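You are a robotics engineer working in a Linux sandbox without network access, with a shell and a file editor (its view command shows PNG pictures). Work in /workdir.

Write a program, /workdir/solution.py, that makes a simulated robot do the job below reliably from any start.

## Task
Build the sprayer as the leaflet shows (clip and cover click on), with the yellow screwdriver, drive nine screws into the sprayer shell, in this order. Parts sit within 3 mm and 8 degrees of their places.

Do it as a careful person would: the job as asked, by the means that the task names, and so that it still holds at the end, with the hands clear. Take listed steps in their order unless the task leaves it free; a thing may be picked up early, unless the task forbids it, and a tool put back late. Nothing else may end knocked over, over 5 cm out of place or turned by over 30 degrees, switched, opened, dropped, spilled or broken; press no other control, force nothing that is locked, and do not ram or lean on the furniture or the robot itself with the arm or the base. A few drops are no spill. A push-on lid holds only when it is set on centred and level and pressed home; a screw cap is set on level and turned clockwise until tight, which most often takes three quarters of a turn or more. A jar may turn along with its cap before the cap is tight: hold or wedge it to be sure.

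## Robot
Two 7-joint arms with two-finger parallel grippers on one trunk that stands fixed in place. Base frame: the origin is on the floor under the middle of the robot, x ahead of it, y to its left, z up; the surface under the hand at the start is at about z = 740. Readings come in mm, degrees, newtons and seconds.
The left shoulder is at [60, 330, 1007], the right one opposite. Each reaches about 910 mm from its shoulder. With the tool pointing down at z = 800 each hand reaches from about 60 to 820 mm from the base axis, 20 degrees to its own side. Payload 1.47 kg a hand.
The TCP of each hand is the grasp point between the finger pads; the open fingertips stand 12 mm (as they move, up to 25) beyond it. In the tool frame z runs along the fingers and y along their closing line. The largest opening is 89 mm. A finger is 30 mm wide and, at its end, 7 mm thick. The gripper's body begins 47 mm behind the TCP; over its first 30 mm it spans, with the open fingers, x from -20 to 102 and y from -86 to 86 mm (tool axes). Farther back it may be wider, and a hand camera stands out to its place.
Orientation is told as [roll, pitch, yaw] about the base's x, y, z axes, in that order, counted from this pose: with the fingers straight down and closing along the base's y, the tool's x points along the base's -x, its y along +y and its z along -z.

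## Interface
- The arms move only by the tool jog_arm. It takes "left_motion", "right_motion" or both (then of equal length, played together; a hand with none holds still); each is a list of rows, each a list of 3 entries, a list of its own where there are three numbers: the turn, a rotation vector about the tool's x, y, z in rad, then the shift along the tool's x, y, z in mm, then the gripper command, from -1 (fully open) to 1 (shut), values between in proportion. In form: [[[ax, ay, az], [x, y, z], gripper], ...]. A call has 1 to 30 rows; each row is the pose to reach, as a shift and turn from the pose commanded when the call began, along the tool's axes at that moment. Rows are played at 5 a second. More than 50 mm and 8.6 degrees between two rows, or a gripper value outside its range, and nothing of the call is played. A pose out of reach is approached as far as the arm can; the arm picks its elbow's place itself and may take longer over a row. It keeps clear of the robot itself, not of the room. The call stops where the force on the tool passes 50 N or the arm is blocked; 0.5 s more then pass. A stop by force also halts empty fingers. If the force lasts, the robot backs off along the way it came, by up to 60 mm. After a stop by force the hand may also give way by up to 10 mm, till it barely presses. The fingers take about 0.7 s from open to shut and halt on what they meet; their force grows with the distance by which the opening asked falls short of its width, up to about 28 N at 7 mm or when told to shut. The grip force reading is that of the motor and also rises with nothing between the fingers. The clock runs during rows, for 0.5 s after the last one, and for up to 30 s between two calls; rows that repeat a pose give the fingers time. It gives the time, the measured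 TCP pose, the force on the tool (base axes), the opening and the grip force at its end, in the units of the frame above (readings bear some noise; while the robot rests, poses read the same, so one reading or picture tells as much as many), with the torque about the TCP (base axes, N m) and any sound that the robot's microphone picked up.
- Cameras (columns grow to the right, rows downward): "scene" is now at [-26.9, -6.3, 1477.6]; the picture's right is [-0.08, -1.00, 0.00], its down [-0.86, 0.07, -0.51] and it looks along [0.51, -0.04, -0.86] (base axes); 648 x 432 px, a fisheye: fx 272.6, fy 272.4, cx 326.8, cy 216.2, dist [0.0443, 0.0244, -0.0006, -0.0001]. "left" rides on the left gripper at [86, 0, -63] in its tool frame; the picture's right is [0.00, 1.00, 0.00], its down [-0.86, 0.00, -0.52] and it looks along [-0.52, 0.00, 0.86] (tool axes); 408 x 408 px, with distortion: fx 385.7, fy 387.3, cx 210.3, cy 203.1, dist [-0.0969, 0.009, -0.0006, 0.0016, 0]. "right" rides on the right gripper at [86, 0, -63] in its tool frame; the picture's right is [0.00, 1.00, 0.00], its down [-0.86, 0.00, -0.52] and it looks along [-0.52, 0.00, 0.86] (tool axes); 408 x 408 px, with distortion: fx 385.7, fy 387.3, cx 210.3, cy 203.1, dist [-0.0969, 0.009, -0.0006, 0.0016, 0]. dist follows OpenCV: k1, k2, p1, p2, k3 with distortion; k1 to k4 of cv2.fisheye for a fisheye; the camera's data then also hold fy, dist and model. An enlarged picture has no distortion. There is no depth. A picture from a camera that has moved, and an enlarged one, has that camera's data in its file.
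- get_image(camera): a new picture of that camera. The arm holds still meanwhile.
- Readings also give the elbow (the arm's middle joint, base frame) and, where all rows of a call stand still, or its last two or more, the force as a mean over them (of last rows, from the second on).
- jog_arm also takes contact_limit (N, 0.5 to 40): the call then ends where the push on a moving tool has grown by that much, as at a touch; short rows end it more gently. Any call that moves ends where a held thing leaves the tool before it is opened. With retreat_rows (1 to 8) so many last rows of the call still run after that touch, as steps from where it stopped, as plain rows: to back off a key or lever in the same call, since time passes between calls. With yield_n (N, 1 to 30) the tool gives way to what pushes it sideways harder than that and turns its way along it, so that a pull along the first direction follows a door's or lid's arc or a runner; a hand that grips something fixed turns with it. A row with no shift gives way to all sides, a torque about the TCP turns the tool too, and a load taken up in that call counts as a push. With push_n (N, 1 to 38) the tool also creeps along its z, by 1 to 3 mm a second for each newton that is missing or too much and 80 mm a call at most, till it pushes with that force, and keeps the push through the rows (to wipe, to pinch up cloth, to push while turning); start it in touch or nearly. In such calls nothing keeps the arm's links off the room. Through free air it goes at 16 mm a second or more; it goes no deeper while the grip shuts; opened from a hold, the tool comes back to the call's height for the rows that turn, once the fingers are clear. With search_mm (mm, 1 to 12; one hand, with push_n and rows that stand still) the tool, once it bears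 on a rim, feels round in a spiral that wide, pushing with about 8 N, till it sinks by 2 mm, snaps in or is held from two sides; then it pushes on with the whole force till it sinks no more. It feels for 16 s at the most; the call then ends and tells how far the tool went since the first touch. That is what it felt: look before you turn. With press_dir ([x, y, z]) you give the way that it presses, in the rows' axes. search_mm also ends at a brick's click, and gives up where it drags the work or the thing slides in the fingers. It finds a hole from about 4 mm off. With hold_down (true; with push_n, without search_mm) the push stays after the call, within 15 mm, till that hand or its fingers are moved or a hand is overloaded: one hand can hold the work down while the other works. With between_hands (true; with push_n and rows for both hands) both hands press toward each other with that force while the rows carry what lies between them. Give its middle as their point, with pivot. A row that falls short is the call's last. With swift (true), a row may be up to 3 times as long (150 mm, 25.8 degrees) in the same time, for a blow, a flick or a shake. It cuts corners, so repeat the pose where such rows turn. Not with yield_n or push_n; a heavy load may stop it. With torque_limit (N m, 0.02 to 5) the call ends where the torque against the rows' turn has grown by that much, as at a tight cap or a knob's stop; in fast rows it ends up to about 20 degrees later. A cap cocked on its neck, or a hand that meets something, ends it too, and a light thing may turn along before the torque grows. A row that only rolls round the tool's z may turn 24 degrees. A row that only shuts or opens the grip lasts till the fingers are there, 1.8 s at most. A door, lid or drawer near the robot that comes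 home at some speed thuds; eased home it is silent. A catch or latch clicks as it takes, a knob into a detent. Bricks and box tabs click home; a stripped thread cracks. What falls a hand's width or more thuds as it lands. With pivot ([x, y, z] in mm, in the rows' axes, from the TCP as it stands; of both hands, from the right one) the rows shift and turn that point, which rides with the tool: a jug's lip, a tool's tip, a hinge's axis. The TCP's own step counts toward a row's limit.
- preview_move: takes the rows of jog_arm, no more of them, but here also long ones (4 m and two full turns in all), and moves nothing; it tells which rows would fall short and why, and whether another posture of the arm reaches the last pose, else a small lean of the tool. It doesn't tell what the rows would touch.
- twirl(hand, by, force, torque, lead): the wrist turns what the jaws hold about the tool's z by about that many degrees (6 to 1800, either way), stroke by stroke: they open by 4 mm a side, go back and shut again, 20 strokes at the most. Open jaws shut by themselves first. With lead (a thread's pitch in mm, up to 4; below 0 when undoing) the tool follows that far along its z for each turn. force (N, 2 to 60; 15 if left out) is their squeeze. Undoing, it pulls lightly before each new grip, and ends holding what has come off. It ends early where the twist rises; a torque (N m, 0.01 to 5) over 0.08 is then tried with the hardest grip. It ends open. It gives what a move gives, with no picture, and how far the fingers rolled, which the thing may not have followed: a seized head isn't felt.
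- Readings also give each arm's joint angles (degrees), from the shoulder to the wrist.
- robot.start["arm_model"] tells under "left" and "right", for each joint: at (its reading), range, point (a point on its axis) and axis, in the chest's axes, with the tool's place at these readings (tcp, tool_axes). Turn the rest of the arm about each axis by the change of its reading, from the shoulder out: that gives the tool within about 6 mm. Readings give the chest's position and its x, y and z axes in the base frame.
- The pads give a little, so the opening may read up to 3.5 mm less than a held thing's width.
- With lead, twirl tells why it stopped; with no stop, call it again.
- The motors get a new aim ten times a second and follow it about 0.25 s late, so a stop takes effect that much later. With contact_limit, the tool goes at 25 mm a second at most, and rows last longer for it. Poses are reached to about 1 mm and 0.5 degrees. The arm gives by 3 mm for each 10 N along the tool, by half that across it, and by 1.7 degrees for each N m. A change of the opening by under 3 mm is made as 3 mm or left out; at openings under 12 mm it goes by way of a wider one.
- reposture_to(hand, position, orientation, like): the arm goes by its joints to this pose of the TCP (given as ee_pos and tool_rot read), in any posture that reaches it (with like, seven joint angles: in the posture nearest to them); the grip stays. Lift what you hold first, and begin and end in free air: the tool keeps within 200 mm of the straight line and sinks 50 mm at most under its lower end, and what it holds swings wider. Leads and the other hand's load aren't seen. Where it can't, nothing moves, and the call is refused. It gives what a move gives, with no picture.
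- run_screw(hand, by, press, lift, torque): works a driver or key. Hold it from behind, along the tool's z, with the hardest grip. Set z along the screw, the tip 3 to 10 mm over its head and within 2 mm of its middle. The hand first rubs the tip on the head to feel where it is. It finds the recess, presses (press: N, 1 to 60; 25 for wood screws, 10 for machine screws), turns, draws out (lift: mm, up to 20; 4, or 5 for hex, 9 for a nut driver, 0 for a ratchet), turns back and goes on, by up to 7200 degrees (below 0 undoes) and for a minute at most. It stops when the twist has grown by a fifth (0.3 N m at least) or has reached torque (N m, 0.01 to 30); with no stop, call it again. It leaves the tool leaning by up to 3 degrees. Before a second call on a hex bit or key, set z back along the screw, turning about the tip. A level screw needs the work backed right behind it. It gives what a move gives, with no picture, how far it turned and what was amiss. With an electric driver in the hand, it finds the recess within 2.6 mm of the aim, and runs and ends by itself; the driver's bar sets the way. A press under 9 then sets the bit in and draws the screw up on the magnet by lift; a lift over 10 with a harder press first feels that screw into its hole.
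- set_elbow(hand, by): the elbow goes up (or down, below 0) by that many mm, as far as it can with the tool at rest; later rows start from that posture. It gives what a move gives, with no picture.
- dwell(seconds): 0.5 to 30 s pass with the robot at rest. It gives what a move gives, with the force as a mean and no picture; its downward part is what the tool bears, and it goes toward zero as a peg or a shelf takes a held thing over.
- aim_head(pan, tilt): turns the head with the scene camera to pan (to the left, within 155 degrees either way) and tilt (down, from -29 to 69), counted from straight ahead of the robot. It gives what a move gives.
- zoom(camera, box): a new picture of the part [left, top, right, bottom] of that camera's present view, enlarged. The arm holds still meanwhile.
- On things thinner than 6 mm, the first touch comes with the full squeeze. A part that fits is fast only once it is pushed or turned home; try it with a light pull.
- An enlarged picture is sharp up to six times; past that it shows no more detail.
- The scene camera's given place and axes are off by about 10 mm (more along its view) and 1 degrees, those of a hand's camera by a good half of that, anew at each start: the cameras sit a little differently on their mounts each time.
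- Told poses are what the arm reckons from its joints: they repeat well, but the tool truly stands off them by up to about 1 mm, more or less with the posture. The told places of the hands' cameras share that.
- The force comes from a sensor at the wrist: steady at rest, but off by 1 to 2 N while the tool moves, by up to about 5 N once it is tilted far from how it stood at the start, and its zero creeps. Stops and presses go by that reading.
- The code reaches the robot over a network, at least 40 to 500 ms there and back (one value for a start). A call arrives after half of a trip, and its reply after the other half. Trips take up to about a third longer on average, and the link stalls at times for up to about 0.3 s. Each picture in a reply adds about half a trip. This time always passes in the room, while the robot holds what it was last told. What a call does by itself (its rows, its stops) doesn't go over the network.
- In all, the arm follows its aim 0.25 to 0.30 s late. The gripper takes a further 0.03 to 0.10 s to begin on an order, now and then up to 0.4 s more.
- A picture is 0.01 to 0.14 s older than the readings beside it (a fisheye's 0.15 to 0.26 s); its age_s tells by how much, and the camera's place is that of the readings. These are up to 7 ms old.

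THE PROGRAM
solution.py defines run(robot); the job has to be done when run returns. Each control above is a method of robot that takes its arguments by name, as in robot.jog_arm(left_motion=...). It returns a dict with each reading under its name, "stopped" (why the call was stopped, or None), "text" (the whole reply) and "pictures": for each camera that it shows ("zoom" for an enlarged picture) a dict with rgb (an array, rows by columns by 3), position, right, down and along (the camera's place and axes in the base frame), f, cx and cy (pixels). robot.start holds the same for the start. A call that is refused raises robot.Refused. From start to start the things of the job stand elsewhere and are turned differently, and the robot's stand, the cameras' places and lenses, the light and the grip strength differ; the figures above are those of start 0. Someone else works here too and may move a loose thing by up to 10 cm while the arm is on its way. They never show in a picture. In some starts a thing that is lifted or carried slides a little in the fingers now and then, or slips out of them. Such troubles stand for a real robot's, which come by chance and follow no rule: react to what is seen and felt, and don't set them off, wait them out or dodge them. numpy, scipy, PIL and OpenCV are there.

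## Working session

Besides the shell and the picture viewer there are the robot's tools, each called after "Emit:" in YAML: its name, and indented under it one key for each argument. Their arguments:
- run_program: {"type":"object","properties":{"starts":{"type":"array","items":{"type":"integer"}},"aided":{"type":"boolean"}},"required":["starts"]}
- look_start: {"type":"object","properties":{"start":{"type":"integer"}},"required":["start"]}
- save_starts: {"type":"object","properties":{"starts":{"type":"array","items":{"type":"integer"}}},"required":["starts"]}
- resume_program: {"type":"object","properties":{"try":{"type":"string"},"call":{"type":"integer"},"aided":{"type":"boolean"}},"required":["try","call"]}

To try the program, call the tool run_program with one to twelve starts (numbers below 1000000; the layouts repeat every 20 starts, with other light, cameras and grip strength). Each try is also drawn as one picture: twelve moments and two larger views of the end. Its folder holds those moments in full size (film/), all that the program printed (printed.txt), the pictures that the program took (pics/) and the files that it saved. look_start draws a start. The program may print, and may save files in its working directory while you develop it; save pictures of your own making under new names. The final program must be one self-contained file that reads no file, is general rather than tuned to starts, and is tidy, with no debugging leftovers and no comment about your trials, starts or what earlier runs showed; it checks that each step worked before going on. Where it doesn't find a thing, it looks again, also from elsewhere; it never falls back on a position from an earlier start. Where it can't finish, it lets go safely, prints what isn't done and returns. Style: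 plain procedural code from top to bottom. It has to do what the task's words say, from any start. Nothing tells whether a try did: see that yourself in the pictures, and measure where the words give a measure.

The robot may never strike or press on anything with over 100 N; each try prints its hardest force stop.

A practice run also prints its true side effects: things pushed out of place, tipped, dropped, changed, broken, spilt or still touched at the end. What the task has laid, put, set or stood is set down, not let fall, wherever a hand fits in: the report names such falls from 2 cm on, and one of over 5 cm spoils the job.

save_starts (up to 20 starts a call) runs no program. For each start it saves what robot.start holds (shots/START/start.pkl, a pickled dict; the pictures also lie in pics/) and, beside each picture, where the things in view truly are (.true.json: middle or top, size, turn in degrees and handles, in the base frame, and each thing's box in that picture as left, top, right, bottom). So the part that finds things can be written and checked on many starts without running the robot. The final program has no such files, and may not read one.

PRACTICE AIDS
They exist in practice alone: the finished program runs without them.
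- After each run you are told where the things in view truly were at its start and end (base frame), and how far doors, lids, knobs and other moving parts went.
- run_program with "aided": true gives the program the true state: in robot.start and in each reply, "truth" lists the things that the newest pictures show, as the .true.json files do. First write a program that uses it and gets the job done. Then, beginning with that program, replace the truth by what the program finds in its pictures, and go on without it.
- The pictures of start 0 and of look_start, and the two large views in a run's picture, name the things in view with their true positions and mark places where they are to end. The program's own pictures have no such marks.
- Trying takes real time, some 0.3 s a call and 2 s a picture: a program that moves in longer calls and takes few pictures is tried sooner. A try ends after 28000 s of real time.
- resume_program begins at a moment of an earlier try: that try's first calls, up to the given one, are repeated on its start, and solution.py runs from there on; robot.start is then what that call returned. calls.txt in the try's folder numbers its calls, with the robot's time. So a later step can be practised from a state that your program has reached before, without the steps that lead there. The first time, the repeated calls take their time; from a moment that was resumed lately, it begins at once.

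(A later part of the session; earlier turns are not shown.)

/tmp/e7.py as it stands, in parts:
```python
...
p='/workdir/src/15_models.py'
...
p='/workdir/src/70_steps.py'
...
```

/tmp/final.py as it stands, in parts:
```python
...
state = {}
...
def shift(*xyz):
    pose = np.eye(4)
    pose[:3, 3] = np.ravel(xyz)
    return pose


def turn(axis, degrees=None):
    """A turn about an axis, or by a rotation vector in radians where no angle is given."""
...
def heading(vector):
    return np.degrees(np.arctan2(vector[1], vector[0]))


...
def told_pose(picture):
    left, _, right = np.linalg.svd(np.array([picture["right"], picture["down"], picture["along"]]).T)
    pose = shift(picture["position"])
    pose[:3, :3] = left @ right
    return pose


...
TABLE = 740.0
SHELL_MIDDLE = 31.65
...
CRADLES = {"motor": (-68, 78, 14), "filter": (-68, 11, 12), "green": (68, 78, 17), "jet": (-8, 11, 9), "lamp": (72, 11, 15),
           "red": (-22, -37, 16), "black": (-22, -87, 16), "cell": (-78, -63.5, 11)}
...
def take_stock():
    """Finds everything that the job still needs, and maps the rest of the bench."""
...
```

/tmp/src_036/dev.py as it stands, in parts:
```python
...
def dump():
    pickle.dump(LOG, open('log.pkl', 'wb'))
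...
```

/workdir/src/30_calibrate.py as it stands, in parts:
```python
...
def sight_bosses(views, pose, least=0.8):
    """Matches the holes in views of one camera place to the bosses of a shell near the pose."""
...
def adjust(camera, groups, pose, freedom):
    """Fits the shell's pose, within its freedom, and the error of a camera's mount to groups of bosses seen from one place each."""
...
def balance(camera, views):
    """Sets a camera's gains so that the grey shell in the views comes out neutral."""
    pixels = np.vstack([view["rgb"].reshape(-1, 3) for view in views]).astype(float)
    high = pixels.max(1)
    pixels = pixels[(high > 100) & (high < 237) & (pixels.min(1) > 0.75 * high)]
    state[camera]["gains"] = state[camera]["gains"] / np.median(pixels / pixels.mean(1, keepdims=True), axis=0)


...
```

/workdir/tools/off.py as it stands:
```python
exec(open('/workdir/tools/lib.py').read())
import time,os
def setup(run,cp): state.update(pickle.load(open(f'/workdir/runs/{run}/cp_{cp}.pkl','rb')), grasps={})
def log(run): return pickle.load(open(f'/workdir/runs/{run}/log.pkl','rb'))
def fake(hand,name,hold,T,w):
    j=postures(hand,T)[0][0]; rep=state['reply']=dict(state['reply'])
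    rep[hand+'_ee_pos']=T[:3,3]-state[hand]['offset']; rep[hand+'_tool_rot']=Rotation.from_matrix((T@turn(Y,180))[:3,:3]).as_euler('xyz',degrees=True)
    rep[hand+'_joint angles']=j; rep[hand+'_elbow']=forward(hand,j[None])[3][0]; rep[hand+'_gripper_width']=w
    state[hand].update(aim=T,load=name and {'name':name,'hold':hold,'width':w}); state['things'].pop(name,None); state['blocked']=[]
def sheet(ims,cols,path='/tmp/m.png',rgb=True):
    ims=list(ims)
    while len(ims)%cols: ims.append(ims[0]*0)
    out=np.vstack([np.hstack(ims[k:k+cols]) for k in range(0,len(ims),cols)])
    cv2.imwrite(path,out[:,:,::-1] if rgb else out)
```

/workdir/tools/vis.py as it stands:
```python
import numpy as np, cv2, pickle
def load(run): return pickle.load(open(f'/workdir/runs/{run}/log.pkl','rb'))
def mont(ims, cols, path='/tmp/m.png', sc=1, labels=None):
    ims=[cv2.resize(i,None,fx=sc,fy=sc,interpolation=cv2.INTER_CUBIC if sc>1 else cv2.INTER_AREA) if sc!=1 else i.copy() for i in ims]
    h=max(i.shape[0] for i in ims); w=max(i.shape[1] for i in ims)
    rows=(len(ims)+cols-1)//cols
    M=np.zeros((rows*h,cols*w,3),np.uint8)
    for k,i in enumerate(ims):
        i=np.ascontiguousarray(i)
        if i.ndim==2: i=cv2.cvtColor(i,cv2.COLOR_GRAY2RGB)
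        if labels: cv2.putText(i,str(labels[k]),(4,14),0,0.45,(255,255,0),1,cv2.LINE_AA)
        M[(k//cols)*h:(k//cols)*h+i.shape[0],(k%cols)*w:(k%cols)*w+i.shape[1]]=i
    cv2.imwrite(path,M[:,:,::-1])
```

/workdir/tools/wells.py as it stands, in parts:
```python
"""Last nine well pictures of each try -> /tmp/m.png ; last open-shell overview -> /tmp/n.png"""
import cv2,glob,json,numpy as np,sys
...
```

View /tmp/p.png

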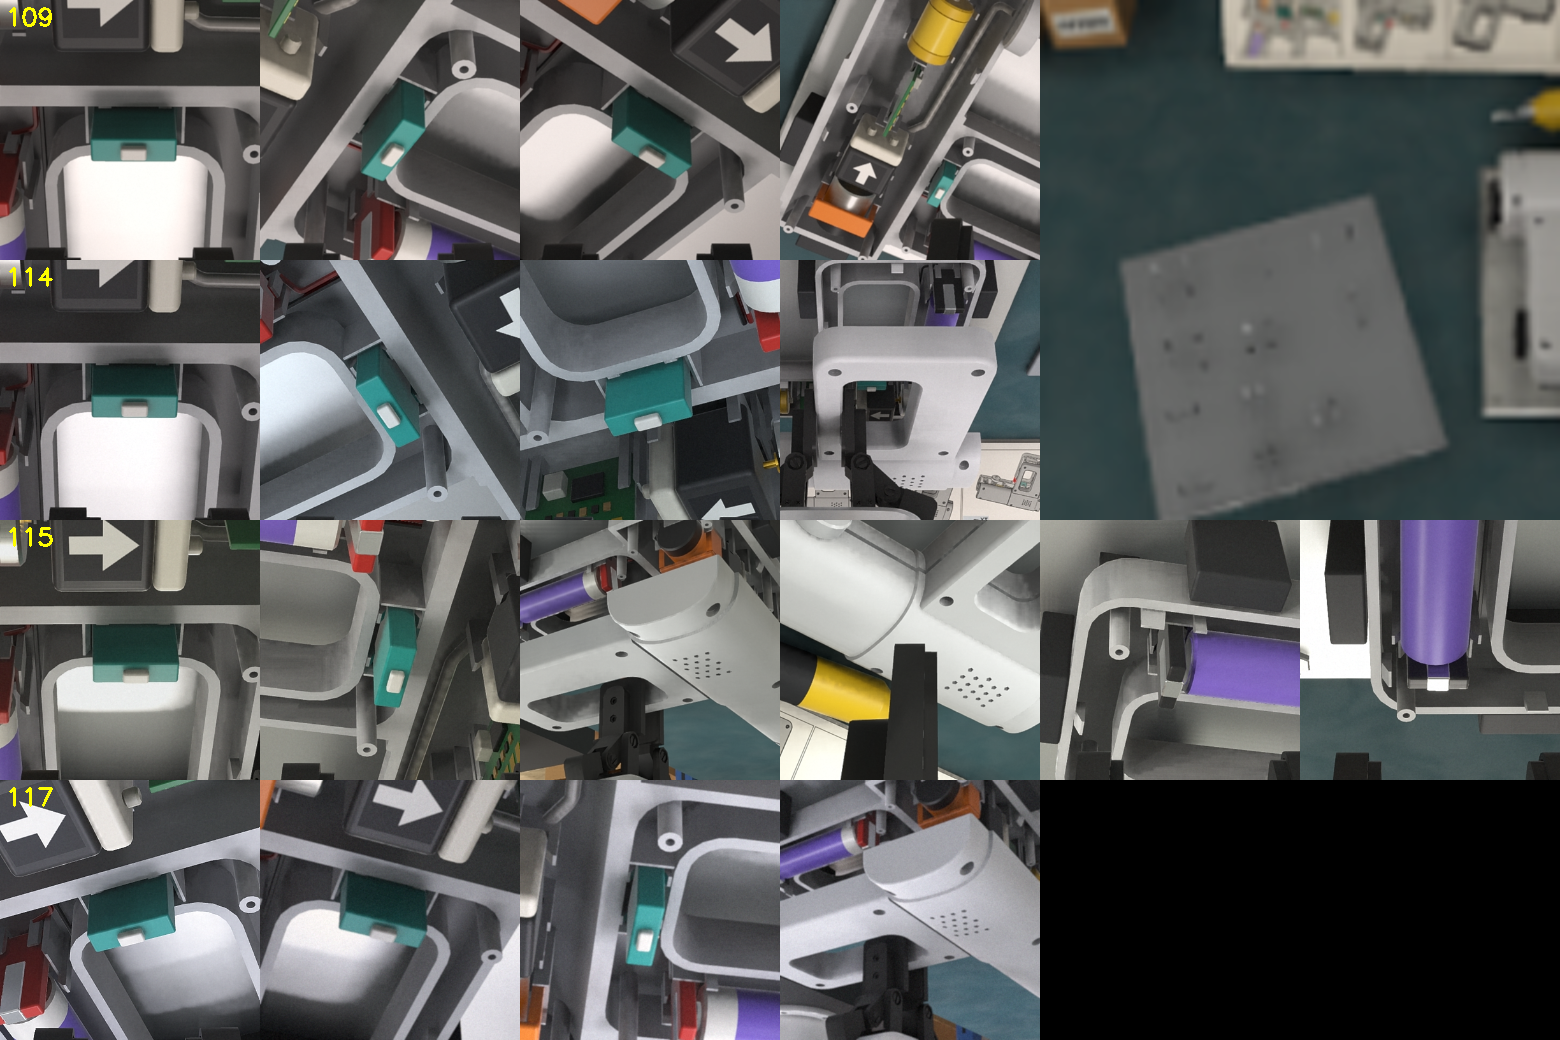

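```bash
cd /workdir; cat > tools/searches.py <<'E'
"""Lists mid-job surveys (a thing had to be searched for) in tries of the final file."""
import glob,json,sys,re
for d in sorted(sum([glob.glob('/workdir/runs/%s_start*'%r) for r in sys.argv[1:]],[])):
    js=sorted(glob.glob(d+'/pics/*_zoom.json'),key=lambda p:int(p.split('/')[-1].split('_')[0]))
    scene=[int(j.split('/')[-1].split('_')[0]) for j in js if json.load(open(j))['position'][2]>1300]
    groups=[]
    for k in scene:
        if groups and k-groups[-1][-1]<=1: groups[-1].append(k)
        else: groups.append([k])
    print(d.split('/')[-1],[(g[0],len(g)) for g in groups],'calls',len(open(d+'/calls.txt').readlines()))
E
python tools/searches.py 042 043; head -30 runs/043_start110/calls.txt
```

```text
042_start100 [(8, 11), (93, 9), (103, 1)] calls 755
042_start101 [(8, 11), (93, 10)] calls 900
042_start102 [(8, 11), (93, 10)] calls 772
042_start103 [(6, 11), (91, 10), (169, 10)] calls 839
042_start104 [(7, 11), (95, 6), (102, 4)] calls 801
042_start105 [(8, 11), (90, 10), (182, 10)] calls 747
042_start106 [(7, 11), (92, 10), (201, 10)] calls 775
042_start107 [(7, 11), (92, 9), (102, 1)] calls 755
042_start108 [(7, 11), (94, 10), (195, 10), (644, 10)] calls 985
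043_start109 [(7, 9), (17, 2), (97, 8), (106, 2)] calls 830
043_start110 [(7, 11), (92, 10)] calls 898
043_start111 [(8, 8), (17, 3), (99, 2), (102, 8)] calls 786
043_start112 [(6, 10), (17, 1), (96, 7), (104, 3)] calls 743
043_start113 [(6, 11), (91, 5), (97, 5)] calls 830
043_start114 [(8, 11), (97, 8), (106, 2)] calls 793
043_start115 [(6, 11), (91, 5), (97, 5)] calls 812
043_start116 [(7, 11), (89, 10)] calls 728
043_start117 [(6, 11), (91, 10)] calls 786
1 3.1 s jog_arm
2 5.2 s reposture_to
3 8.4 s jog_arm
4 9.9 s aim_head
5 10.1 s get_image
6 10.4 s zoom
7 10.7 s zoom
8 11.0 s zoom
9 11.3 s zoom
10 11.7 s zoom
11 12.0 s zoom
12 12.3 s zoom
13 12.6 s zoom
14 13.0 s zoom
15 13.3 s zoom
16 14.8 s zoom
17 19.9 s jog_arm
18 20.1 s zoom
19 20.4 s zoom
20 20.7 s zoom
21 21.0 s zoom
22 24.4 s jog_arm
23 24.6 s zoom
24 24.9 s zoom
25 25.2 s zoom
26 25.6 s zoom
27 28.0 s jog_arm
28 28.2 s zoom
29 28.5 s zoom
30 28.8 s zoom
```

```bash
cd /workdir; cat > tools/strip.py <<'E'
"""strip.py RUNDIR from to [size cols]: hand-camera pictures in a range of numbers -> /tmp/m.png"""
import glob,json,sys,cv2,numpy as np
args=sys.argv[1:]; ims=[]; size,cols=130,12
while args:
    d,a,b=args[:3]; args=args[3:]
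    js=sorted(glob.glob('/workdir/runs/'+d+'/pics/*_zoom.json'),key=lambda p:int(p.split('/')[-1].split('_')[0]))
    for j in js:
        k=int(j.split('/')[-1].split('_')[0])
        if int(a)<=k<=int(b) and json.load(open(j))['position'][2]<1300:
            im=cv2.resize(cv2.imread(j.replace('.json','.png')),(size,size),interpolation=cv2.INTER_AREA)
            cv2.putText(im,d.split('start')[1]+':'+str(k),(2,12),0,0.42,(0,255,255),1,cv2.LINE_AA); ims.append(im)
    while len(ims)%cols: ims.append(ims[0]*0)
cv2.imwrite('/tmp/m.png',np.vstack([np.hstack(ims[k:k+cols]) for k in range(0,len(ims),cols)]))
E
python tools/strip.py 042_start103 145 195 042_start105 160 205 042_start106 180 222 042_start108 175 215 042_start108 615 690
```

```text
(no output)
```

View /tmp/m.png

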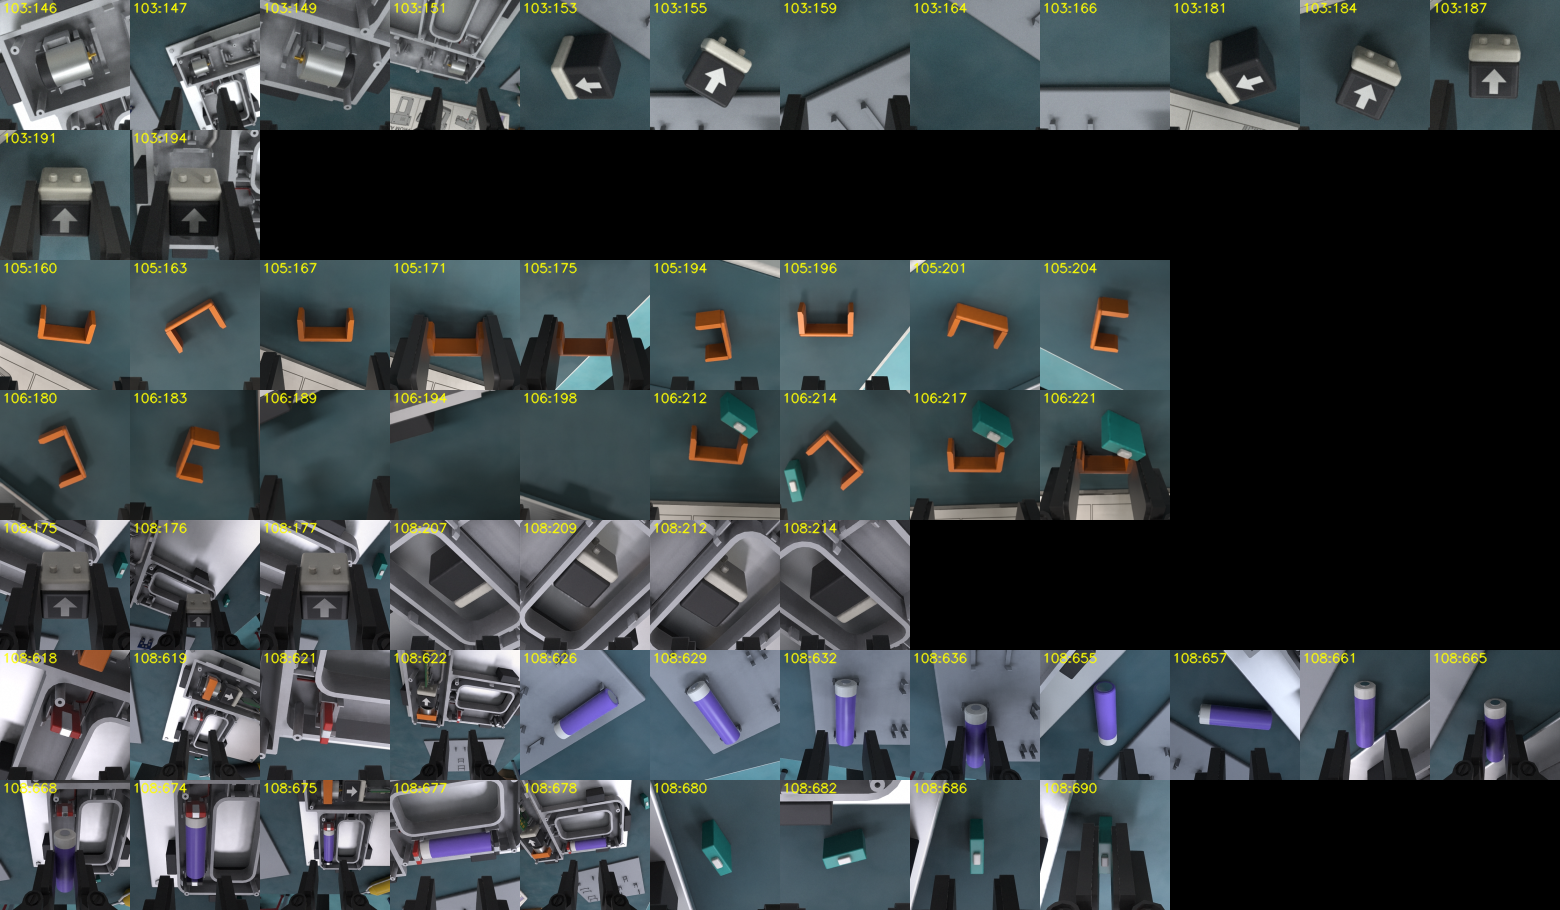

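Emit:
run_program:
  starts: [118,119,121,130,134,143,152,161,168]

```text
start 118: the program ran to its end; ended at 1735 s after 932 calls; force stops 0; side effects: none; picture: runs/044_start118/film.png
truly, at the start (base frame, mm): pump motor middle [617.0, 243.0, 760.0], turned -93.0 degrees; pump head middle [747.0, -12.0, 753.0], turned 107.0 degrees; green circuit board middle [632.0, 108.0, 763.0], turned -83.0 degrees; line filter middle [551.0, 235.0, 758.0], turned -93.0 degrees; brass jet middle [560.0, 165.0, 755.0], turned 98.0 degrees; blue lamp board middle [568.0, 96.0, 761.0], turned -83.0 degrees; red contact middle [509.0, 183.0, 762.0], turned -83.0 degrees; black contact middle [459.0, 177.0, 762.0], turned -83.0 degrees; sprayer cell middle [476.0, 236.0, 757.0], turned -83.0 degrees; teal micro switch middle [563.0, 303.0, 750.0], turned 177.0 degrees; orange motor clip middle [805.0, 5.0, 746.0], turned -161.0 degrees; sprayer cover middle [496.0, -409.0, 753.0], turned -89.0 degrees; yellow screwdriver middle [656.0, -373.0, 757.0], turned -2.0 degrees; sprayer shell middle [603.0, -100.0, 771.0], turned -90.0 degrees; grey parts board middle [549.0, 166.0, 749.0], turned -83.0 degrees
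truly, at the end (base frame, mm): pump motor middle [663.0, -23.0, 778.0], turned -78.0 degrees; green circuit board middle [661.0, -98.0, 777.0], turned -90.0 degrees; line filter middle [663.0, -138.0, 778.0], turned -79.0 degrees; brass jet middle [662.0, -183.0, 778.0], turned 179.0 degrees; blue lamp board middle [663.0, -190.0, 781.0], turned -90.0 degrees; red contact middle [608.0, -25.0, 777.0], turned -90.0 degrees; black contact middle [538.0, -24.0, 777.0], turned -90.0 degrees; sprayer cell middle [573.0, -25.0, 780.0], turned -91.0 degrees; teal micro switch middle [625.0, -62.0, 780.0], turned -90.0 degrees; orange motor clip middle [663.0, -23.0, 784.0], turned -90.0 degrees; sprayer cover middle [603.0, -99.0, 791.0], turned -90.0 degrees; yellow screwdriver middle [628.0, -468.0, 757.0], turned -3.0 degrees; sprayer shell middle [603.0, -100.0, 771.0], turned -90.0 degrees

start 119: the program ran to its end; ended at 1343 s after 855 calls; force stops 0; side effects: none; picture: runs/044_start119/film.png
truly, at the start (base frame, mm): pump motor middle [610.0, 285.0, 760.0], turned -92.0 degrees; pump head middle [780.0, 76.0, 753.0], turned 72.0 degrees; green circuit board middle [629.0, 150.0, 763.0], turned -81.0 degrees; line filter middle [544.0, 275.0, 758.0], turned -92.0 degrees; sprayer cell middle [469.0, 273.0, 757.0], turned -81.0 degrees; teal micro switch middle [678.0, 51.0, 743.0], turned 8.0 degrees; orange motor clip middle [420.0, -31.0, 746.0], turned -33.0 degrees; sprayer cover middle [553.0, -383.0, 753.0], turned 89.0 degrees; yellow screwdriver middle [432.0, -108.0, 760.0], turned 84.0 degrees; sprayer shell middle [603.0, -100.0, 771.0], turned -90.0 degrees
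truly, at the end (base frame, mm): sprayer cover middle [603.0, -100.0, 791.0], turned -90.0 degrees; yellow screwdriver middle [430.0, -108.0, 760.0], turned 83.0 degrees; sprayer shell middle [603.0, -100.0, 771.0], turned -90.0 degrees

start 121: the program ran to its end; ended at 1218 s after 864 calls; force stops 0; side effects: none; picture: runs/044_start121/film.png
truly, at the start (base frame, mm): pump motor middle [548.0, 293.0, 760.0], turned -93.0 degrees; pump head middle [345.0, 173.0, 757.0], turned -43.0 degrees; green circuit board middle [546.0, 157.0, 763.0], turned -90.0 degrees; line filter middle [481.0, 293.0, 758.0], turned -93.0 degrees; brass jet middle [481.0, 222.0, 755.0], turned 90.0 degrees; blue lamp board middle [481.0, 153.0, 761.0], turned -90.0 degrees; red contact middle [433.0, 247.0, 762.0], turned -90.0 degrees; black contact middle [383.0, 247.0, 762.0], turned -90.0 degrees; sprayer cell middle [407.0, 303.0, 757.0], turned -90.0 degrees; teal micro switch middle [553.0, 366.0, 750.0], turned 71.0 degrees; orange motor clip middle [600.0, 334.0, 749.0], turned -18.0 degrees; sprayer cover middle [561.0, -424.0, 753.0], turned 78.0 degrees; yellow screwdriver middle [633.0, -293.0, 757.0], turned 89.0 degrees; sprayer shell middle [419.0, -39.0, 771.0], turned 148.0 degrees; leaflet middle [756.0, 82.0, 873.0], turned -84.0 degrees; grey parts board middle [471.0, 225.0, 749.0], turned -90.0 degrees
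truly, at the end (base frame, mm): pump motor middle [563.0, 27.0, 778.0], turned -55.0 degrees; pump head middle [562.0, -9.0, 778.0], turned -90.0 degrees; green circuit board middle [560.0, -48.0, 777.0], turned -90.0 degrees; line filter middle [564.0, -88.0, 778.0], turned -55.0 degrees; brass jet middle [564.0, -133.0, 778.0], turned 31.0 degrees; blue lamp board middle [563.0, -140.0, 781.0], turned -90.0 degrees; red contact middle [509.0, 26.0, 777.0], turned -90.0 degrees; black contact middle [437.0, 26.0, 777.0], turned -89.0 degrees; sprayer cell middle [474.0, 25.0, 780.0], turned -90.0 degrees; teal micro switch middle [525.0, -12.0, 780.0], turned -90.0 degrees; orange motor clip middle [563.0, 27.0, 784.0], turned -91.0 degrees; sprayer cover middle [503.0, -49.0, 791.0], turned -90.0 degrees; yellow screwdriver middle [634.0, -291.0, 757.0], turned 89.0 degrees; sprayer shell middle [503.0, -50.0, 771.0], turned -90.0 degrees; grey parts board middle [470.0, 225.0, 749.0], turned -90.0 degrees

start 130: the program ran to its end; ended at 1177 s after 755 calls; force stops 0; side effects: none; picture: runs/044_start130/film.png
truly, at the start (base frame, mm): pump motor middle [634.0, 215.0, 760.0], turned -116.0 degrees; pump head middle [358.0, 58.0, 753.0], turned 98.0 degrees; green circuit board middle [596.0, 84.0, 763.0], turned -105.0 degrees; line filter middle [570.0, 232.0, 758.0], turned -116.0 degrees; brass jet middle [551.0, 164.0, 755.0], turned 75.0 degrees; blue lamp board middle [532.0, 98.0, 761.0], turned -105.0 degrees; red contact middle [511.0, 201.0, 762.0], turned -105.0 degrees; black contact middle [463.0, 214.0, 762.0], turned -105.0 degrees; sprayer cell middle [501.0, 262.0, 757.0], turned -105.0 degrees; teal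 micro switch middle [388.0, -37.0, 750.0], turned 52.0 degrees; orange motor clip middle [720.0, -74.0, 746.0], turned 24.0 degrees; sprayer cover middle [503.0, -456.0, 753.0], turned 109.0 degrees; yellow screwdriver middle [428.0, -213.0, 757.0], turned -177.0 degrees; sprayer shell middle [553.0, -150.0, 771.0], turned -90.0 degrees; grey parts board middle [541.0, 170.0, 749.0], turned -105.0 degrees
truly, at the end (base frame, mm): pump motor middle [613.0, -73.0, 778.0], turned -74.0 degrees; pump head middle [613.0, -108.0, 778.0], turned -90.0 degrees; green circuit board middle [611.0, -148.0, 777.0], turned -90.0 degrees; line filter middle [613.0, -188.0, 778.0], turned -19.0 degrees; brass jet middle [614.0, -233.0, 778.0], turned -24.0 degrees; blue lamp board middle [613.0, -240.0, 781.0], turned -90.0 degrees; red contact middle [559.0, -75.0, 777.0], turned -90.0 degrees; black contact middle [488.0, -75.0, 777.0], turned -90.0 degrees; sprayer cell middle [523.0, -75.0, 780.0], turned -90.0 degrees; orange motor clip middle [613.0, -73.0, 784.0], turned -89.0 degrees; sprayer cover middle [553.0, -150.0, 791.0], turned -90.0 degrees; yellow screwdriver middle [427.0, -212.0, 757.0], turned -176.0 degrees; sprayer shell middle [553.0, -150.0, 771.0], turned -90.0 degrees

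start 134: the program ran to its end; ended at 1314 s after 884 calls; force stops 0; side effects: none; picture: runs/044_start134/film.png
truly, at the start (base frame, mm): pump motor middle [648.0, 293.0, 760.0], turned -100.0 degrees; pump head middle [401.0, 280.0, 753.0], turned 36.0 degrees; green circuit board middle [646.0, 157.0, 763.0], turned -90.0 degrees; line filter middle [581.0, 293.0, 758.0], turned -100.0 degrees; brass jet middle [581.0, 222.0, 755.0], turned 91.0 degrees; blue lamp board middle [581.0, 153.0, 761.0], turned -90.0 degrees; red contact middle [533.0, 247.0, 762.0], turned -90.0 degrees; black contact middle [483.0, 247.0, 762.0], turned -90.0 degrees; sprayer cell middle [507.0, 303.0, 757.0], turned -90.0 degrees; teal micro switch middle [560.0, 356.0, 743.0], turned -169.0 degrees; orange motor clip middle [712.0, 279.0, 746.0], turned -35.0 degrees; sprayer cover middle [528.0, -335.0, 753.0], turned -90.0 degrees; yellow screwdriver middle [375.0, 19.0, 757.0], turned 161.0 degrees; sprayer shell middle [603.0, -50.0, 771.0], turned -90.0 degrees; grey parts board middle [570.0, 225.0, 749.0], turned -90.0 degrees; leaflet middle [912.0, 90.0, 873.0], turned -90.0 degrees
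truly, at the end (base frame, mm): pump motor middle [663.0, 27.0, 778.0], turned -80.0 degrees; pump head middle [662.0, -8.0, 778.0], turned -90.0 degrees; green circuit board middle [661.0, -48.0, 777.0], turned -90.0 degrees; line filter middle [663.0, -89.0, 778.0], turned -80.0 degrees; brass jet middle [662.0, -133.0, 778.0], turned -43.0 degrees; red contact middle [609.0, 25.0, 777.0], turned -90.0 degrees; black contact middle [537.0, 26.0, 777.0], turned -90.0 degrees; sprayer cell middle [574.0, 26.0, 780.0], turned -90.0 degrees; teal micro switch middle [624.0, -12.0, 780.0], turned 90.0 degrees; orange motor clip middle [663.0, 27.0, 784.0], turned -89.0 degrees; sprayer cover middle [603.0, -49.0, 791.0], turned -90.0 degrees; yellow screwdriver middle [377.0, 19.0, 757.0], turned 161.0 degrees; sprayer shell middle [603.0, -50.0, 771.0], turned -90.0 degrees

start 143: the program ran to its end; ended at 1109 s after 758 calls; force stops 0; side effects: none; picture: runs/044_start143/film.png
truly, at the start (base frame, mm): pump motor middle [640.0, 192.0, 760.0], turned -104.0 degrees; pump head middle [695.0, 105.0, 756.0], turned -31.0 degrees; green circuit board middle [641.0, 56.0, 763.0], turned -89.0 degrees; line filter middle [573.0, 191.0, 758.0], turned -104.0 degrees; brass jet middle [574.0, 120.0, 755.0], turned 92.0 degrees; blue lamp board middle [576.0, 51.0, 761.0], turned -89.0 degrees; red contact middle [526.0, 144.0, 762.0], turned -89.0 degrees; black contact middle [476.0, 143.0, 762.0], turned -89.0 degrees; sprayer cell middle [499.0, 199.0, 757.0], turned -89.0 degrees; teal micro switch middle [394.0, -132.0, 750.0], turned -39.0 degrees; orange motor clip middle [388.0, -248.0, 746.0], turned 128.0 degrees; sprayer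 cover middle [546.0, -547.0, 753.0], turned -126.0 degrees; yellow screwdriver middle [472.0, -351.0, 763.0], turned -49.0 degrees; sprayer shell middle [553.0, -200.0, 771.0], turned -90.0 degrees; grey parts board middle [564.0, 122.0, 749.0], turned -89.0 degrees
truly, at the end (base frame, mm): pump motor middle [613.0, -123.0, 778.0], turned -64.0 degrees; pump head middle [612.0, -159.0, 778.0], turned -90.0 degrees; green circuit board middle [611.0, -197.0, 777.0], turned -90.0 degrees; line filter middle [613.0, -239.0, 778.0], turned -65.0 degrees; brass jet middle [613.0, -284.0, 778.0], turned 42.0 degrees; blue lamp board middle [613.0, -290.0, 781.0], turned -90.0 degrees; red contact middle [558.0, -125.0, 777.0], turned -90.0 degrees; black contact middle [487.0, -125.0, 777.0], turned -90.0 degrees; sprayer cell middle [523.0, -125.0, 780.0], turned -90.0 degrees; sprayer cover middle [553.0, -199.0, 791.0], turned -90.0 degrees; yellow screwdriver middle [471.0, -351.0, 763.0], turned -49.0 degrees; sprayer shell middle [553.0, -199.0, 771.0], turned -90.0 degrees

start 152: the program ran to its end; ended at 1406 s after 793 calls; force stops 0; side effects: none; picture: runs/044_start152/film.png
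truly, at the start (base frame, mm): pump motor middle [545.0, 270.0, 760.0], turned -98.0 degrees; pump head middle [367.0, 337.0, 756.0], turned 50.0 degrees; green circuit board middle [537.0, 134.0, 763.0], turned -93.0 degrees; line filter middle [478.0, 273.0, 758.0], turned -98.0 degrees; brass jet middle [475.0, 202.0, 755.0], turned 87.0 degrees; blue lamp board middle [471.0, 133.0, 761.0], turned -93.0 degrees; red contact middle [428.0, 229.0, 762.0], turned -93.0 degrees; black contact middle [378.0, 232.0, 762.0], turned -93.0 degrees; sprayer cell middle [405.0, 287.0, 757.0], turned -93.0 degrees; teal micro switch middle [569.0, 213.0, 756.0], turned 112.0 degrees; orange motor clip middle [331.0, 18.0, 746.0], turned 43.0 degrees; sprayer cover middle [475.0, -418.0, 753.0], turned -104.0 degrees; yellow screwdriver middle [713.0, -312.0, 757.0], turned 129.0 degrees; sprayer shell middle [503.0, -100.0, 771.0], turned -90.0 degrees; grey parts board middle [465.0, 206.0, 749.0], turned -93.0 degrees; leaflet middle [801.0, 5.0, 873.0], turned -98.0 degrees
truly, at the end (base frame, mm): pump motor middle [563.0, -23.0, 778.0], turned -70.0 degrees; pump head middle [563.0, -58.0, 778.0], turned -90.0 degrees; green circuit board middle [560.0, -97.0, 777.0], turned -90.0 degrees; line filter middle [563.0, -138.0, 778.0], turned -64.0 degrees; brass jet middle [563.0, -183.0, 778.0], turned 10.0 degrees; blue lamp board middle [563.0, -190.0, 781.0], turned -90.0 degrees; red contact middle [509.0, -24.0, 777.0], turned -90.0 degrees; black contact middle [438.0, -25.0, 777.0], turned -90.0 degrees; sprayer cell middle [474.0, -24.0, 780.0], turned -90.0 degrees; teal micro switch middle [525.0, -62.0, 780.0], turned 90.0 degrees; orange motor clip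 middle [563.0, -23.0, 784.0], turned -90.0 degrees; sprayer cover middle [503.0, -99.0, 791.0], turned -90.0 degrees; yellow screwdriver middle [713.0, -312.0, 757.0], turned 129.0 degrees; sprayer shell middle [503.0, -99.0, 771.0], turned -90.0 degrees

start 161: the program ran to its end; ended at 1469 s after 877 calls; force stops 0; side effects: none; picture: runs/044_start161/film.png
truly, at the start (base frame, mm): pump motor middle [548.0, 293.0, 760.0], turned -93.0 degrees; pump head middle [345.0, 173.0, 757.0], turned -43.0 degrees; green circuit board middle [546.0, 157.0, 763.0], turned -90.0 degrees; line filter middle [481.0, 293.0, 758.0], turned -93.0 degrees; brass jet middle [481.0, 222.0, 755.0], turned 90.0 degrees; blue lamp board middle [481.0, 153.0, 761.0], turned -90.0 degrees; red contact middle [433.0, 247.0, 762.0], turned -90.0 degrees; black contact middle [383.0, 247.0, 762.0], turned -90.0 degrees; sprayer cell middle [407.0, 303.0, 757.0], turned -90.0 degrees; teal micro switch middle [553.0, 366.0, 750.0], turned 71.0 degrees; orange motor clip middle [600.0, 334.0, 749.0], turned -18.0 degrees; sprayer cover middle [561.0, -424.0, 753.0], turned 78.0 degrees; yellow screwdriver middle [634.0, -293.0, 757.0], turned 89.0 degrees; sprayer shell middle [419.0, -39.0, 771.0], turned 148.0 degrees; grey parts board middle [470.0, 225.0, 749.0], turned -90.0 degrees; leaflet middle [756.0, 82.0, 873.0], turned -84.0 degrees
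truly, at the end (base frame, mm): pump motor middle [564.0, 27.0, 778.0], turned -75.0 degrees; green circuit board middle [561.0, -48.0, 777.0], turned -90.0 degrees; line filter middle [563.0, -89.0, 778.0], turned -75.0 degrees; brass jet middle [564.0, -133.0, 778.0], turned -2.0 degrees; blue lamp board middle [564.0, -140.0, 781.0], turned -90.0 degrees; red contact middle [509.0, 25.0, 777.0], turned -90.0 degrees; black contact middle [437.0, 25.0, 777.0], turned -89.0 degrees; sprayer cell middle [474.0, 25.0, 780.0], turned -90.0 degrees; teal micro switch middle [525.0, -13.0, 780.0], turned -90.0 degrees; orange motor clip middle [563.0, 27.0, 784.0], turned -89.0 degrees; sprayer cover middle [503.0, -50.0, 791.0], turned -90.0 degrees; yellow screwdriver middle [633.0, -294.0, 757.0], turned 89.0 degrees; sprayer shell middle [503.0, -50.0, 771.0], turned -90.0 degrees; grey parts board middle [470.0, 225.0, 749.0], turned -90.0 degrees

start 168: the program ran to its end; ended at 252 s after 201 calls; force stops 0; side effects: none; picture: runs/044_start168/film.png
truly, at the start (base frame, mm): pump motor middle [660.0, 238.0, 760.0], turned -89.0 degrees; pump head middle [487.0, -29.0, 753.0], turned 141.0 degrees; green circuit board middle [687.0, 105.0, 763.0], turned -78.0 degrees; line filter middle [595.0, 224.0, 758.0], turned -89.0 degrees; brass jet middle [610.0, 155.0, 755.0], turned 103.0 degrees; blue lamp board middle [625.0, 87.0, 761.0], turned -78.0 degrees; red contact middle [558.0, 169.0, 762.0], turned -78.0 degrees; black contact middle [509.0, 158.0, 762.0], turned -78.0 degrees; sprayer cell middle [520.0, 218.0, 757.0], turned -78.0 degrees; teal micro switch middle [523.0, -125.0, 750.0], turned 107.0 degrees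; orange motor clip middle [743.0, 68.0, 749.0], turned -37.0 degrees; sprayer cover middle [607.0, -462.0, 753.0], turned 21.0 degrees; yellow screwdriver middle [495.0, -233.0, 757.0], turned 31.0 degrees; sprayer shell middle [653.0, -150.0, 771.0], turned -90.0 degrees; grey parts board middle [599.0, 155.0, 749.0], turned -78.0 degrees
truly, at the end (base frame, mm): pump motor middle [660.0, 238.0, 760.0], turned -89.0 degrees; pump head middle [487.0, -29.0, 753.0], turned 141.0 degrees; green circuit board middle [687.0, 105.0, 763.0], turned -78.0 degrees; line filter middle [595.0, 224.0, 758.0], turned -89.0 degrees; brass jet middle [610.0, 155.0, 755.0], turned 103.0 degrees; blue lamp board middle [625.0, 87.0, 761.0], turned -78.0 degrees; red contact middle [558.0, 169.0, 762.0], turned -78.0 degrees; black contact middle [509.0, 158.0, 762.0], turned -78.0 degrees; sprayer cell middle [520.0, 218.0, 757.0], turned -78.0 degrees; orange motor clip middle [743.0, 68.0, 749.0], turned -37.0 degrees; sprayer cover middle [607.0, -462.0, 753.0], turned 21.0 degrees; yellow screwdriver middle [495.0, -233.0, 757.0], turned 31.0 degrees; sprayer shell middle [653.0, -150.0, 771.0], turned -90.0 degrees
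Stopped: attempt to get argmax of an empty sequence. Not done: shell, motor, head, clip, filter, green, jet, lamp, black, red, cell, switch, cover, screws.
```

```bash
cd /workdir; python tools/searches.py 044; cat > /tmp/c3.py <<'E'
import cv2,glob,json,numpy as np
d='runs/044_start168'
js=sorted(glob.glob(d+'/pics/*_zoom.json'),key=lambda p:int(p.split('/')[-1].split('_')[0]))
sc=[j for j in js if json.load(open(j))['position'][2]>1300]
ims=[cv2.resize(cv2.imread(j.replace('.json','.png')),(300,300)) for j in sc[:11]]
ims=ims[5:10][::-1]+ims[:5][::-1]+ims[10:]+[ims[0]*0]*4
cv2.imwrite('/tmp/m.png',np.vstack([np.hstack(ims[k:k+5]) for k in (0,5,10)]))
E
python /tmp/c3.py
```

```text
044_start118 [(6, 10), (17, 1), (97, 2), (100, 8)] calls 931
044_start119 [(7, 11), (94, 10)] calls 854
044_start121 [(6, 11), (93, 10), (260, 10)] calls 863
044_start130 [(6, 11), (93, 9), (103, 1)] calls 755
044_start134 [(7, 11), (93, 10), (154, 10)] calls 884
044_start143 [(7, 11), (90, 10)] calls 758
044_start152 [(8, 9), (18, 2), (97, 7), (105, 3), (160, 10)] calls 793
044_start161 [(6, 11), (96, 6), (103, 4), (575, 10)] calls 877
044_start168 [(6, 9), (16, 2), (97, 4), (102, 7), (110, 10), (121, 10), (132, 10), (143, 10), (154, 10), (165, 10), (176, 10), (187, 10), (198, 10), (209, 11), (221, 8)] calls 201
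```

View /tmp/m.png

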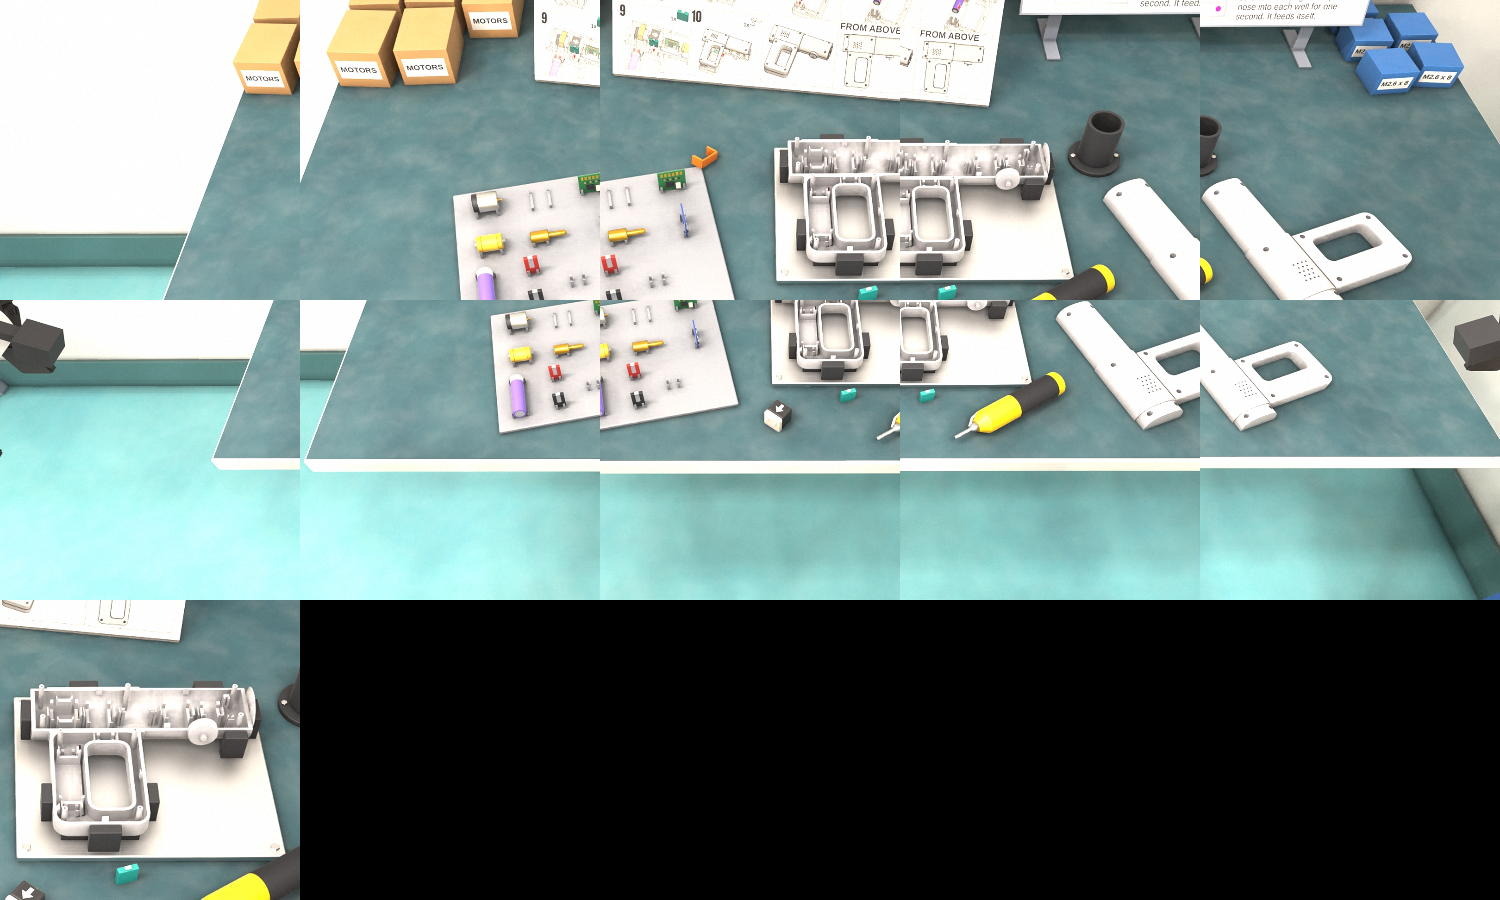

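```bash
cd /workdir; cat tools/lib.py | head -40; cat > /tmp/r1.py <<'E'
exec(open('/workdir/tools/off.py').read())
import json,glob
setup('041_start88','motor')
d='/workdir/runs/044_start168'
js=sorted(glob.glob(d+'/pics/*_zoom.json'),key=lambda p:int(p.split('/')[-1].split('_')[0]))
sc=[j for j in js if json.load(open(j))['position'][2]>1300]
state['scene'].update(error=np.eye(4),gains=np.ones(3))
def mk(j):
    m=json.load(open(j)); rgb=cv2.imread(j.replace('.json','.png'))[:,:,::-1]
    told=told_pose(m)
    return dict(camera='scene',rgb=np.clip(rgb*state['scene']['gains'],0,255).astype(np.uint8),told=told,pose=told@state['scene']['error'],f=m['f'],middle=np.array([m['cx'],m['cy']]),hands={})
pose=shift(653,-150,TABLE+SHELL_MIDDLE)@turn(Z,-90)
v=[mk(sc[10])]
g=sight_bosses(v,pose,0.65); print(len(g)); balance('scene',v); print(state['scene']['gains'])
adjust('scene',[g],pose,[0.001]*3+[0.5]*3)
views=[mk(j) for j in sc[11:21]]
for k in (2,3,7):
    hsv=cv2.cvtColor(views[k]['rgb']/np.float32(255),cv2.COLOR_RGB2HSV).reshape(-1,3)
    t=hsv[(hsv[:,0]>150)&(hsv[:,0]<230)&(hsv[:,2]<0.6)&(hsv[:,1]>0.1)]
    print(k,len(t),np.percentile(t,[5,50,95],axis=0).round(2).tolist())
pickle.dump((views,pose),open('/tmp/v168.pkl','wb'))
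state.update(things={'shell':pose},done=[],cradled=set(CRADLES),tall=np.full((450,800),TABLE,np.float32))
survey=lambda:views
import traceback
try: take_stock()
except Exception: traceback.print_exc()
for k,p in state['things'].items(): print(k,p[:3,3].round(),round(heading(p[:3,0])))
E
python /tmp/r1.py
```

```text
import sys,glob,pickle
sys.path.insert(0,'/workdir/tools')
from vis import *
for _f in sorted(glob.glob('/workdir/src/[0-9]*.py')): exec(compile(open(_f).read(),_f,'exec'))
np.set_printoptions(precision=2,suppress=True,linewidth=170)
def ortho(view, frame, u0, u1, v0, v1, w, ppm=12, grid=5):
    """top-down resample in a frame at height w; u to the right, v up"""
    us=u0+(np.arange(int((u1-u0)*ppm))+.5)/ppm; vs=v1-(np.arange(int((v1-v0)*ppm))+.5)/ppm
    U,V=np.meshgrid(us,vs); px=project(view,apply(frame,np.stack([U,V,np.full_like(U,w)],-1))).astype(np.float32)
    im=cv2.remap(view['rgb'],px[...,0],px[...,1],cv2.INTER_CUBIC)
    if grid:
        for u in np.arange(np.ceil(u0),u1):
            x=int((u-u0)*ppm); big=u%grid==0
            cv2.line(im,(x,0),(x,10 if big else 4),(255,255,0),1)
            if u%(2*grid)==0: cv2.putText(im,'%d'%u,(x-10,24),0,0.4,(255,255,0),1,cv2.LINE_AA)
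        for v in np.arange(np.ceil(v0),v1):
            y=int((v1-v)*ppm); big=v%grid==0
            cv2.line(im,(0,y),(10 if big else 4,y),(255,255,0),1)
            if v%(2*grid)==0: cv2.putText(im,'%d'%v,(12,y+4),0,0.4,(255,255,0),1,cv2.LINE_AA)
    return im
def stretch(im,lo=1,hi=99.5):
    a,b=np.percentile(im,[lo,hi]); return np.clip((im.astype(float)-a)/(b-a)*255,0,255).astype(np.uint8)
def overlay(view,pieces,pose,k=2,others=(),img=None):
    im=cv2.resize(view['rgb'],None,fx=k,fy=k,interpolation=cv2.INTER_CUBIC) if img is None else img
    p,a,c=outline(pieces,pose,view,list(others)+fingers_in(view))
    for q in project(view,p): cv2.circle(im,tuple(int(round(x*16)) for x in (q+.5)*k-.5),14,(255,0,255),-1,cv2.LINE_AA,4)
    return im
def around(view,im,point,field,k=2,size=300):
    q=(project(view,point)+.5)*k; h=field*scale_at(view,point)*k/2
    M=np.array([[size/(2*h),0,size/2-q[0]*size/(2*h)],[0,size/(2*h),size/2-q[1]*size/(2*h)]])
    return cv2.warpAffine(im,M,(size,size),flags=cv2.INTER_LINEAR)
def ypr(p): return Rotation.from_matrix(p[:3,:3]).as_euler('ZYX',degrees=True)
NAMES={'motor':'pump motor','head':'pump head','clip':'orange motor clip','filter':'line filter','green':'green circuit board','jet':'brass jet','lamp':'blue lamp board','black':'black contact','red':'red contact','cell':'sprayer cell','switch':'teal micro switch','driver':'yellow screwdriver','cover':'sprayer cover'}
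import json
def pic(f,camera='right'):
    j=json.load(open(f[:-4]+'.json')); t=told_pose(j)
    return dict(camera=camera,rgb=cv2.imread(f)[:,:,::-1].copy(),told=t,pose=t,f=j['f'],middle=np.array([j['cx'],j['cy']]),hands={})
def say(*a): print(*[np.round(x, 2).tolist() if isinstance(x, (np.ndarray, float)) else x for x in a])
def keep(v,t): return v
def ypr_(p): return ypr(p)
10
[1.15 0.94 0.94]
2 16463 [[157.5, 0.1, 0.49], [167.5, 0.13, 0.57], [197.14, 0.18, 0.6]]
3 12625 [[162.86, 0.1, 0.47], [186.67, 0.11, 0.56], [196.0, 0.18, 0.59]]
7 11309 [[170.87, 0.1, 0.44], [188.57, 0.11, 0.51], [198.46, 0.36, 0.56]]
found nest 0.25161865 [916.0, -488.0, 771.65] -108.0 [428.27, 18.0] next 0.25126866
found cover 6.97
found driver 0.29 [492.17, -233.64, 757.5]
found driver -0.02 [589.99, 220.99, 756.62]
found driver 0.06 [1039.03, 458.34, 756.95]
found holder -0.12 [303.73, -646.24, 775.05]
found holder -0.05 [1000.89, -590.42, 774.64]
found holder 0.07 [259.12, -659.52, 775.01]
found holder -0.13 [943.71, 288.26, 774.91]
found holder 0.04 [1037.52, -462.74, 775.06]
found holder 0.3 [993.26, -260.97, 775.07]
found holder 0.35 [753.03, -339.53, 775.29]
found holder -0.05 [563.85, -493.14, 775.05]
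found holder -0.26 [489.31, -271.48, 774.97]
found holder -0.36 [504.6, -510.69, 774.89]
found holder -0.32 [869.9, -695.61, 775.17]
found holder -0.34 [490.07, -67.72, 774.92]
found holder -0.37 [904.33, 378.09, 775.11]
found holder -0.37 [528.05, -263.5, 775.07]
found holder -0.39 [632.44, -816.77, 774.88]
found leaflet 0.0 [233.57, -848.25, 0.0] -120.0
shell [ 653. -150.  772.] -90
nest [ 653. -150.  772.] -90
cover [ 608. -461.  754.] 21Traceback (most recent call last):
  File "/tmp/r1.py", line 25, in <module>
    try: take_stock()
         ~~~~~~~~~~^^
  File "/workdir/src/50_bench.py", line 282, in take_stock
    map_bench(views)
    ~~~~~~~~~^^^^^^^
  File "/workdir/src/50_bench.py", line 87, in map_bench
    state["bare"] = patches == np.bincount(beside).argmax()
                               ~~~~~~~~~~~~~~~~~~~~~~~~~~^^
ValueError: attempt to get argmax of an empty sequence
```

Emit:
save_starts:
  starts: [168,200,201,202,203,204,205,206,207,208,209,210,211,212,213,214,215,216,217,218]

```text
shots/168: start.pkl, pics/000_scene.true.json, pics/000_right.true.json, pics/000_left.true.json
shots/200: start.pkl, pics/000_scene.true.json, pics/000_right.true.json, pics/000_left.true.json
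shots/201: start.pkl, pics/000_scene.true.json, pics/000_right.true.json, pics/000_left.true.json
shots/202: start.pkl, pics/000_scene.true.json, pics/000_right.true.json, pics/000_left.true.json
shots/203: start.pkl, pics/000_scene.true.json, pics/000_right.true.json, pics/000_left.true.json
shots/204: start.pkl, pics/000_scene.true.json, pics/000_right.true.json, pics/000_left.true.json
shots/205: start.pkl, pics/000_scene.true.json, pics/000_right.true.json, pics/000_left.true.json
shots/206: start.pkl, pics/000_scene.true.json, pics/000_right.true.json, pics/000_left.true.json
shots/207: start.pkl, pics/000_scene.true.json, pics/000_right.true.json, pics/000_left.true.json
shots/208: start.pkl, pics/000_scene.true.json, pics/000_right.true.json, pics/000_left.true.json
shots/209: start.pkl, pics/000_scene.true.json, pics/000_right.true.json, pics/000_left.true.json
shots/210: start.pkl, pics/000_scene.true.json, pics/000_right.true.json, pics/000_left.true.json
shots/211: start.pkl, pics/000_scene.true.json, pics/000_right.true.json, pics/000_left.true.json
shots/212: start.pkl, pics/000_scene.true.json, pics/000_right.true.json, pics/000_left.true.json
shots/213: start.pkl, pics/000_scene.true.json, pics/000_right.true.json, pics/000_left.true.json
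shots/214: start.pkl, pics/000_scene.true.json, pics/000_right.true.json, pics/000_left.true.json
shots/215: start.pkl, pics/000_scene.true.json, pics/000_right.true.json, pics/000_left.true.json
shots/216: start.pkl, pics/000_scene.true.json, pics/000_right.true.json, pics/000_left.true.json
shots/217: start.pkl, pics/000_scene.true.json, pics/000_right.true.json, pics/000_left.true.json
shots/218: start.pkl, pics/000_scene.true.json, pics/000_right.true.json, pics/000_left.true.json
```

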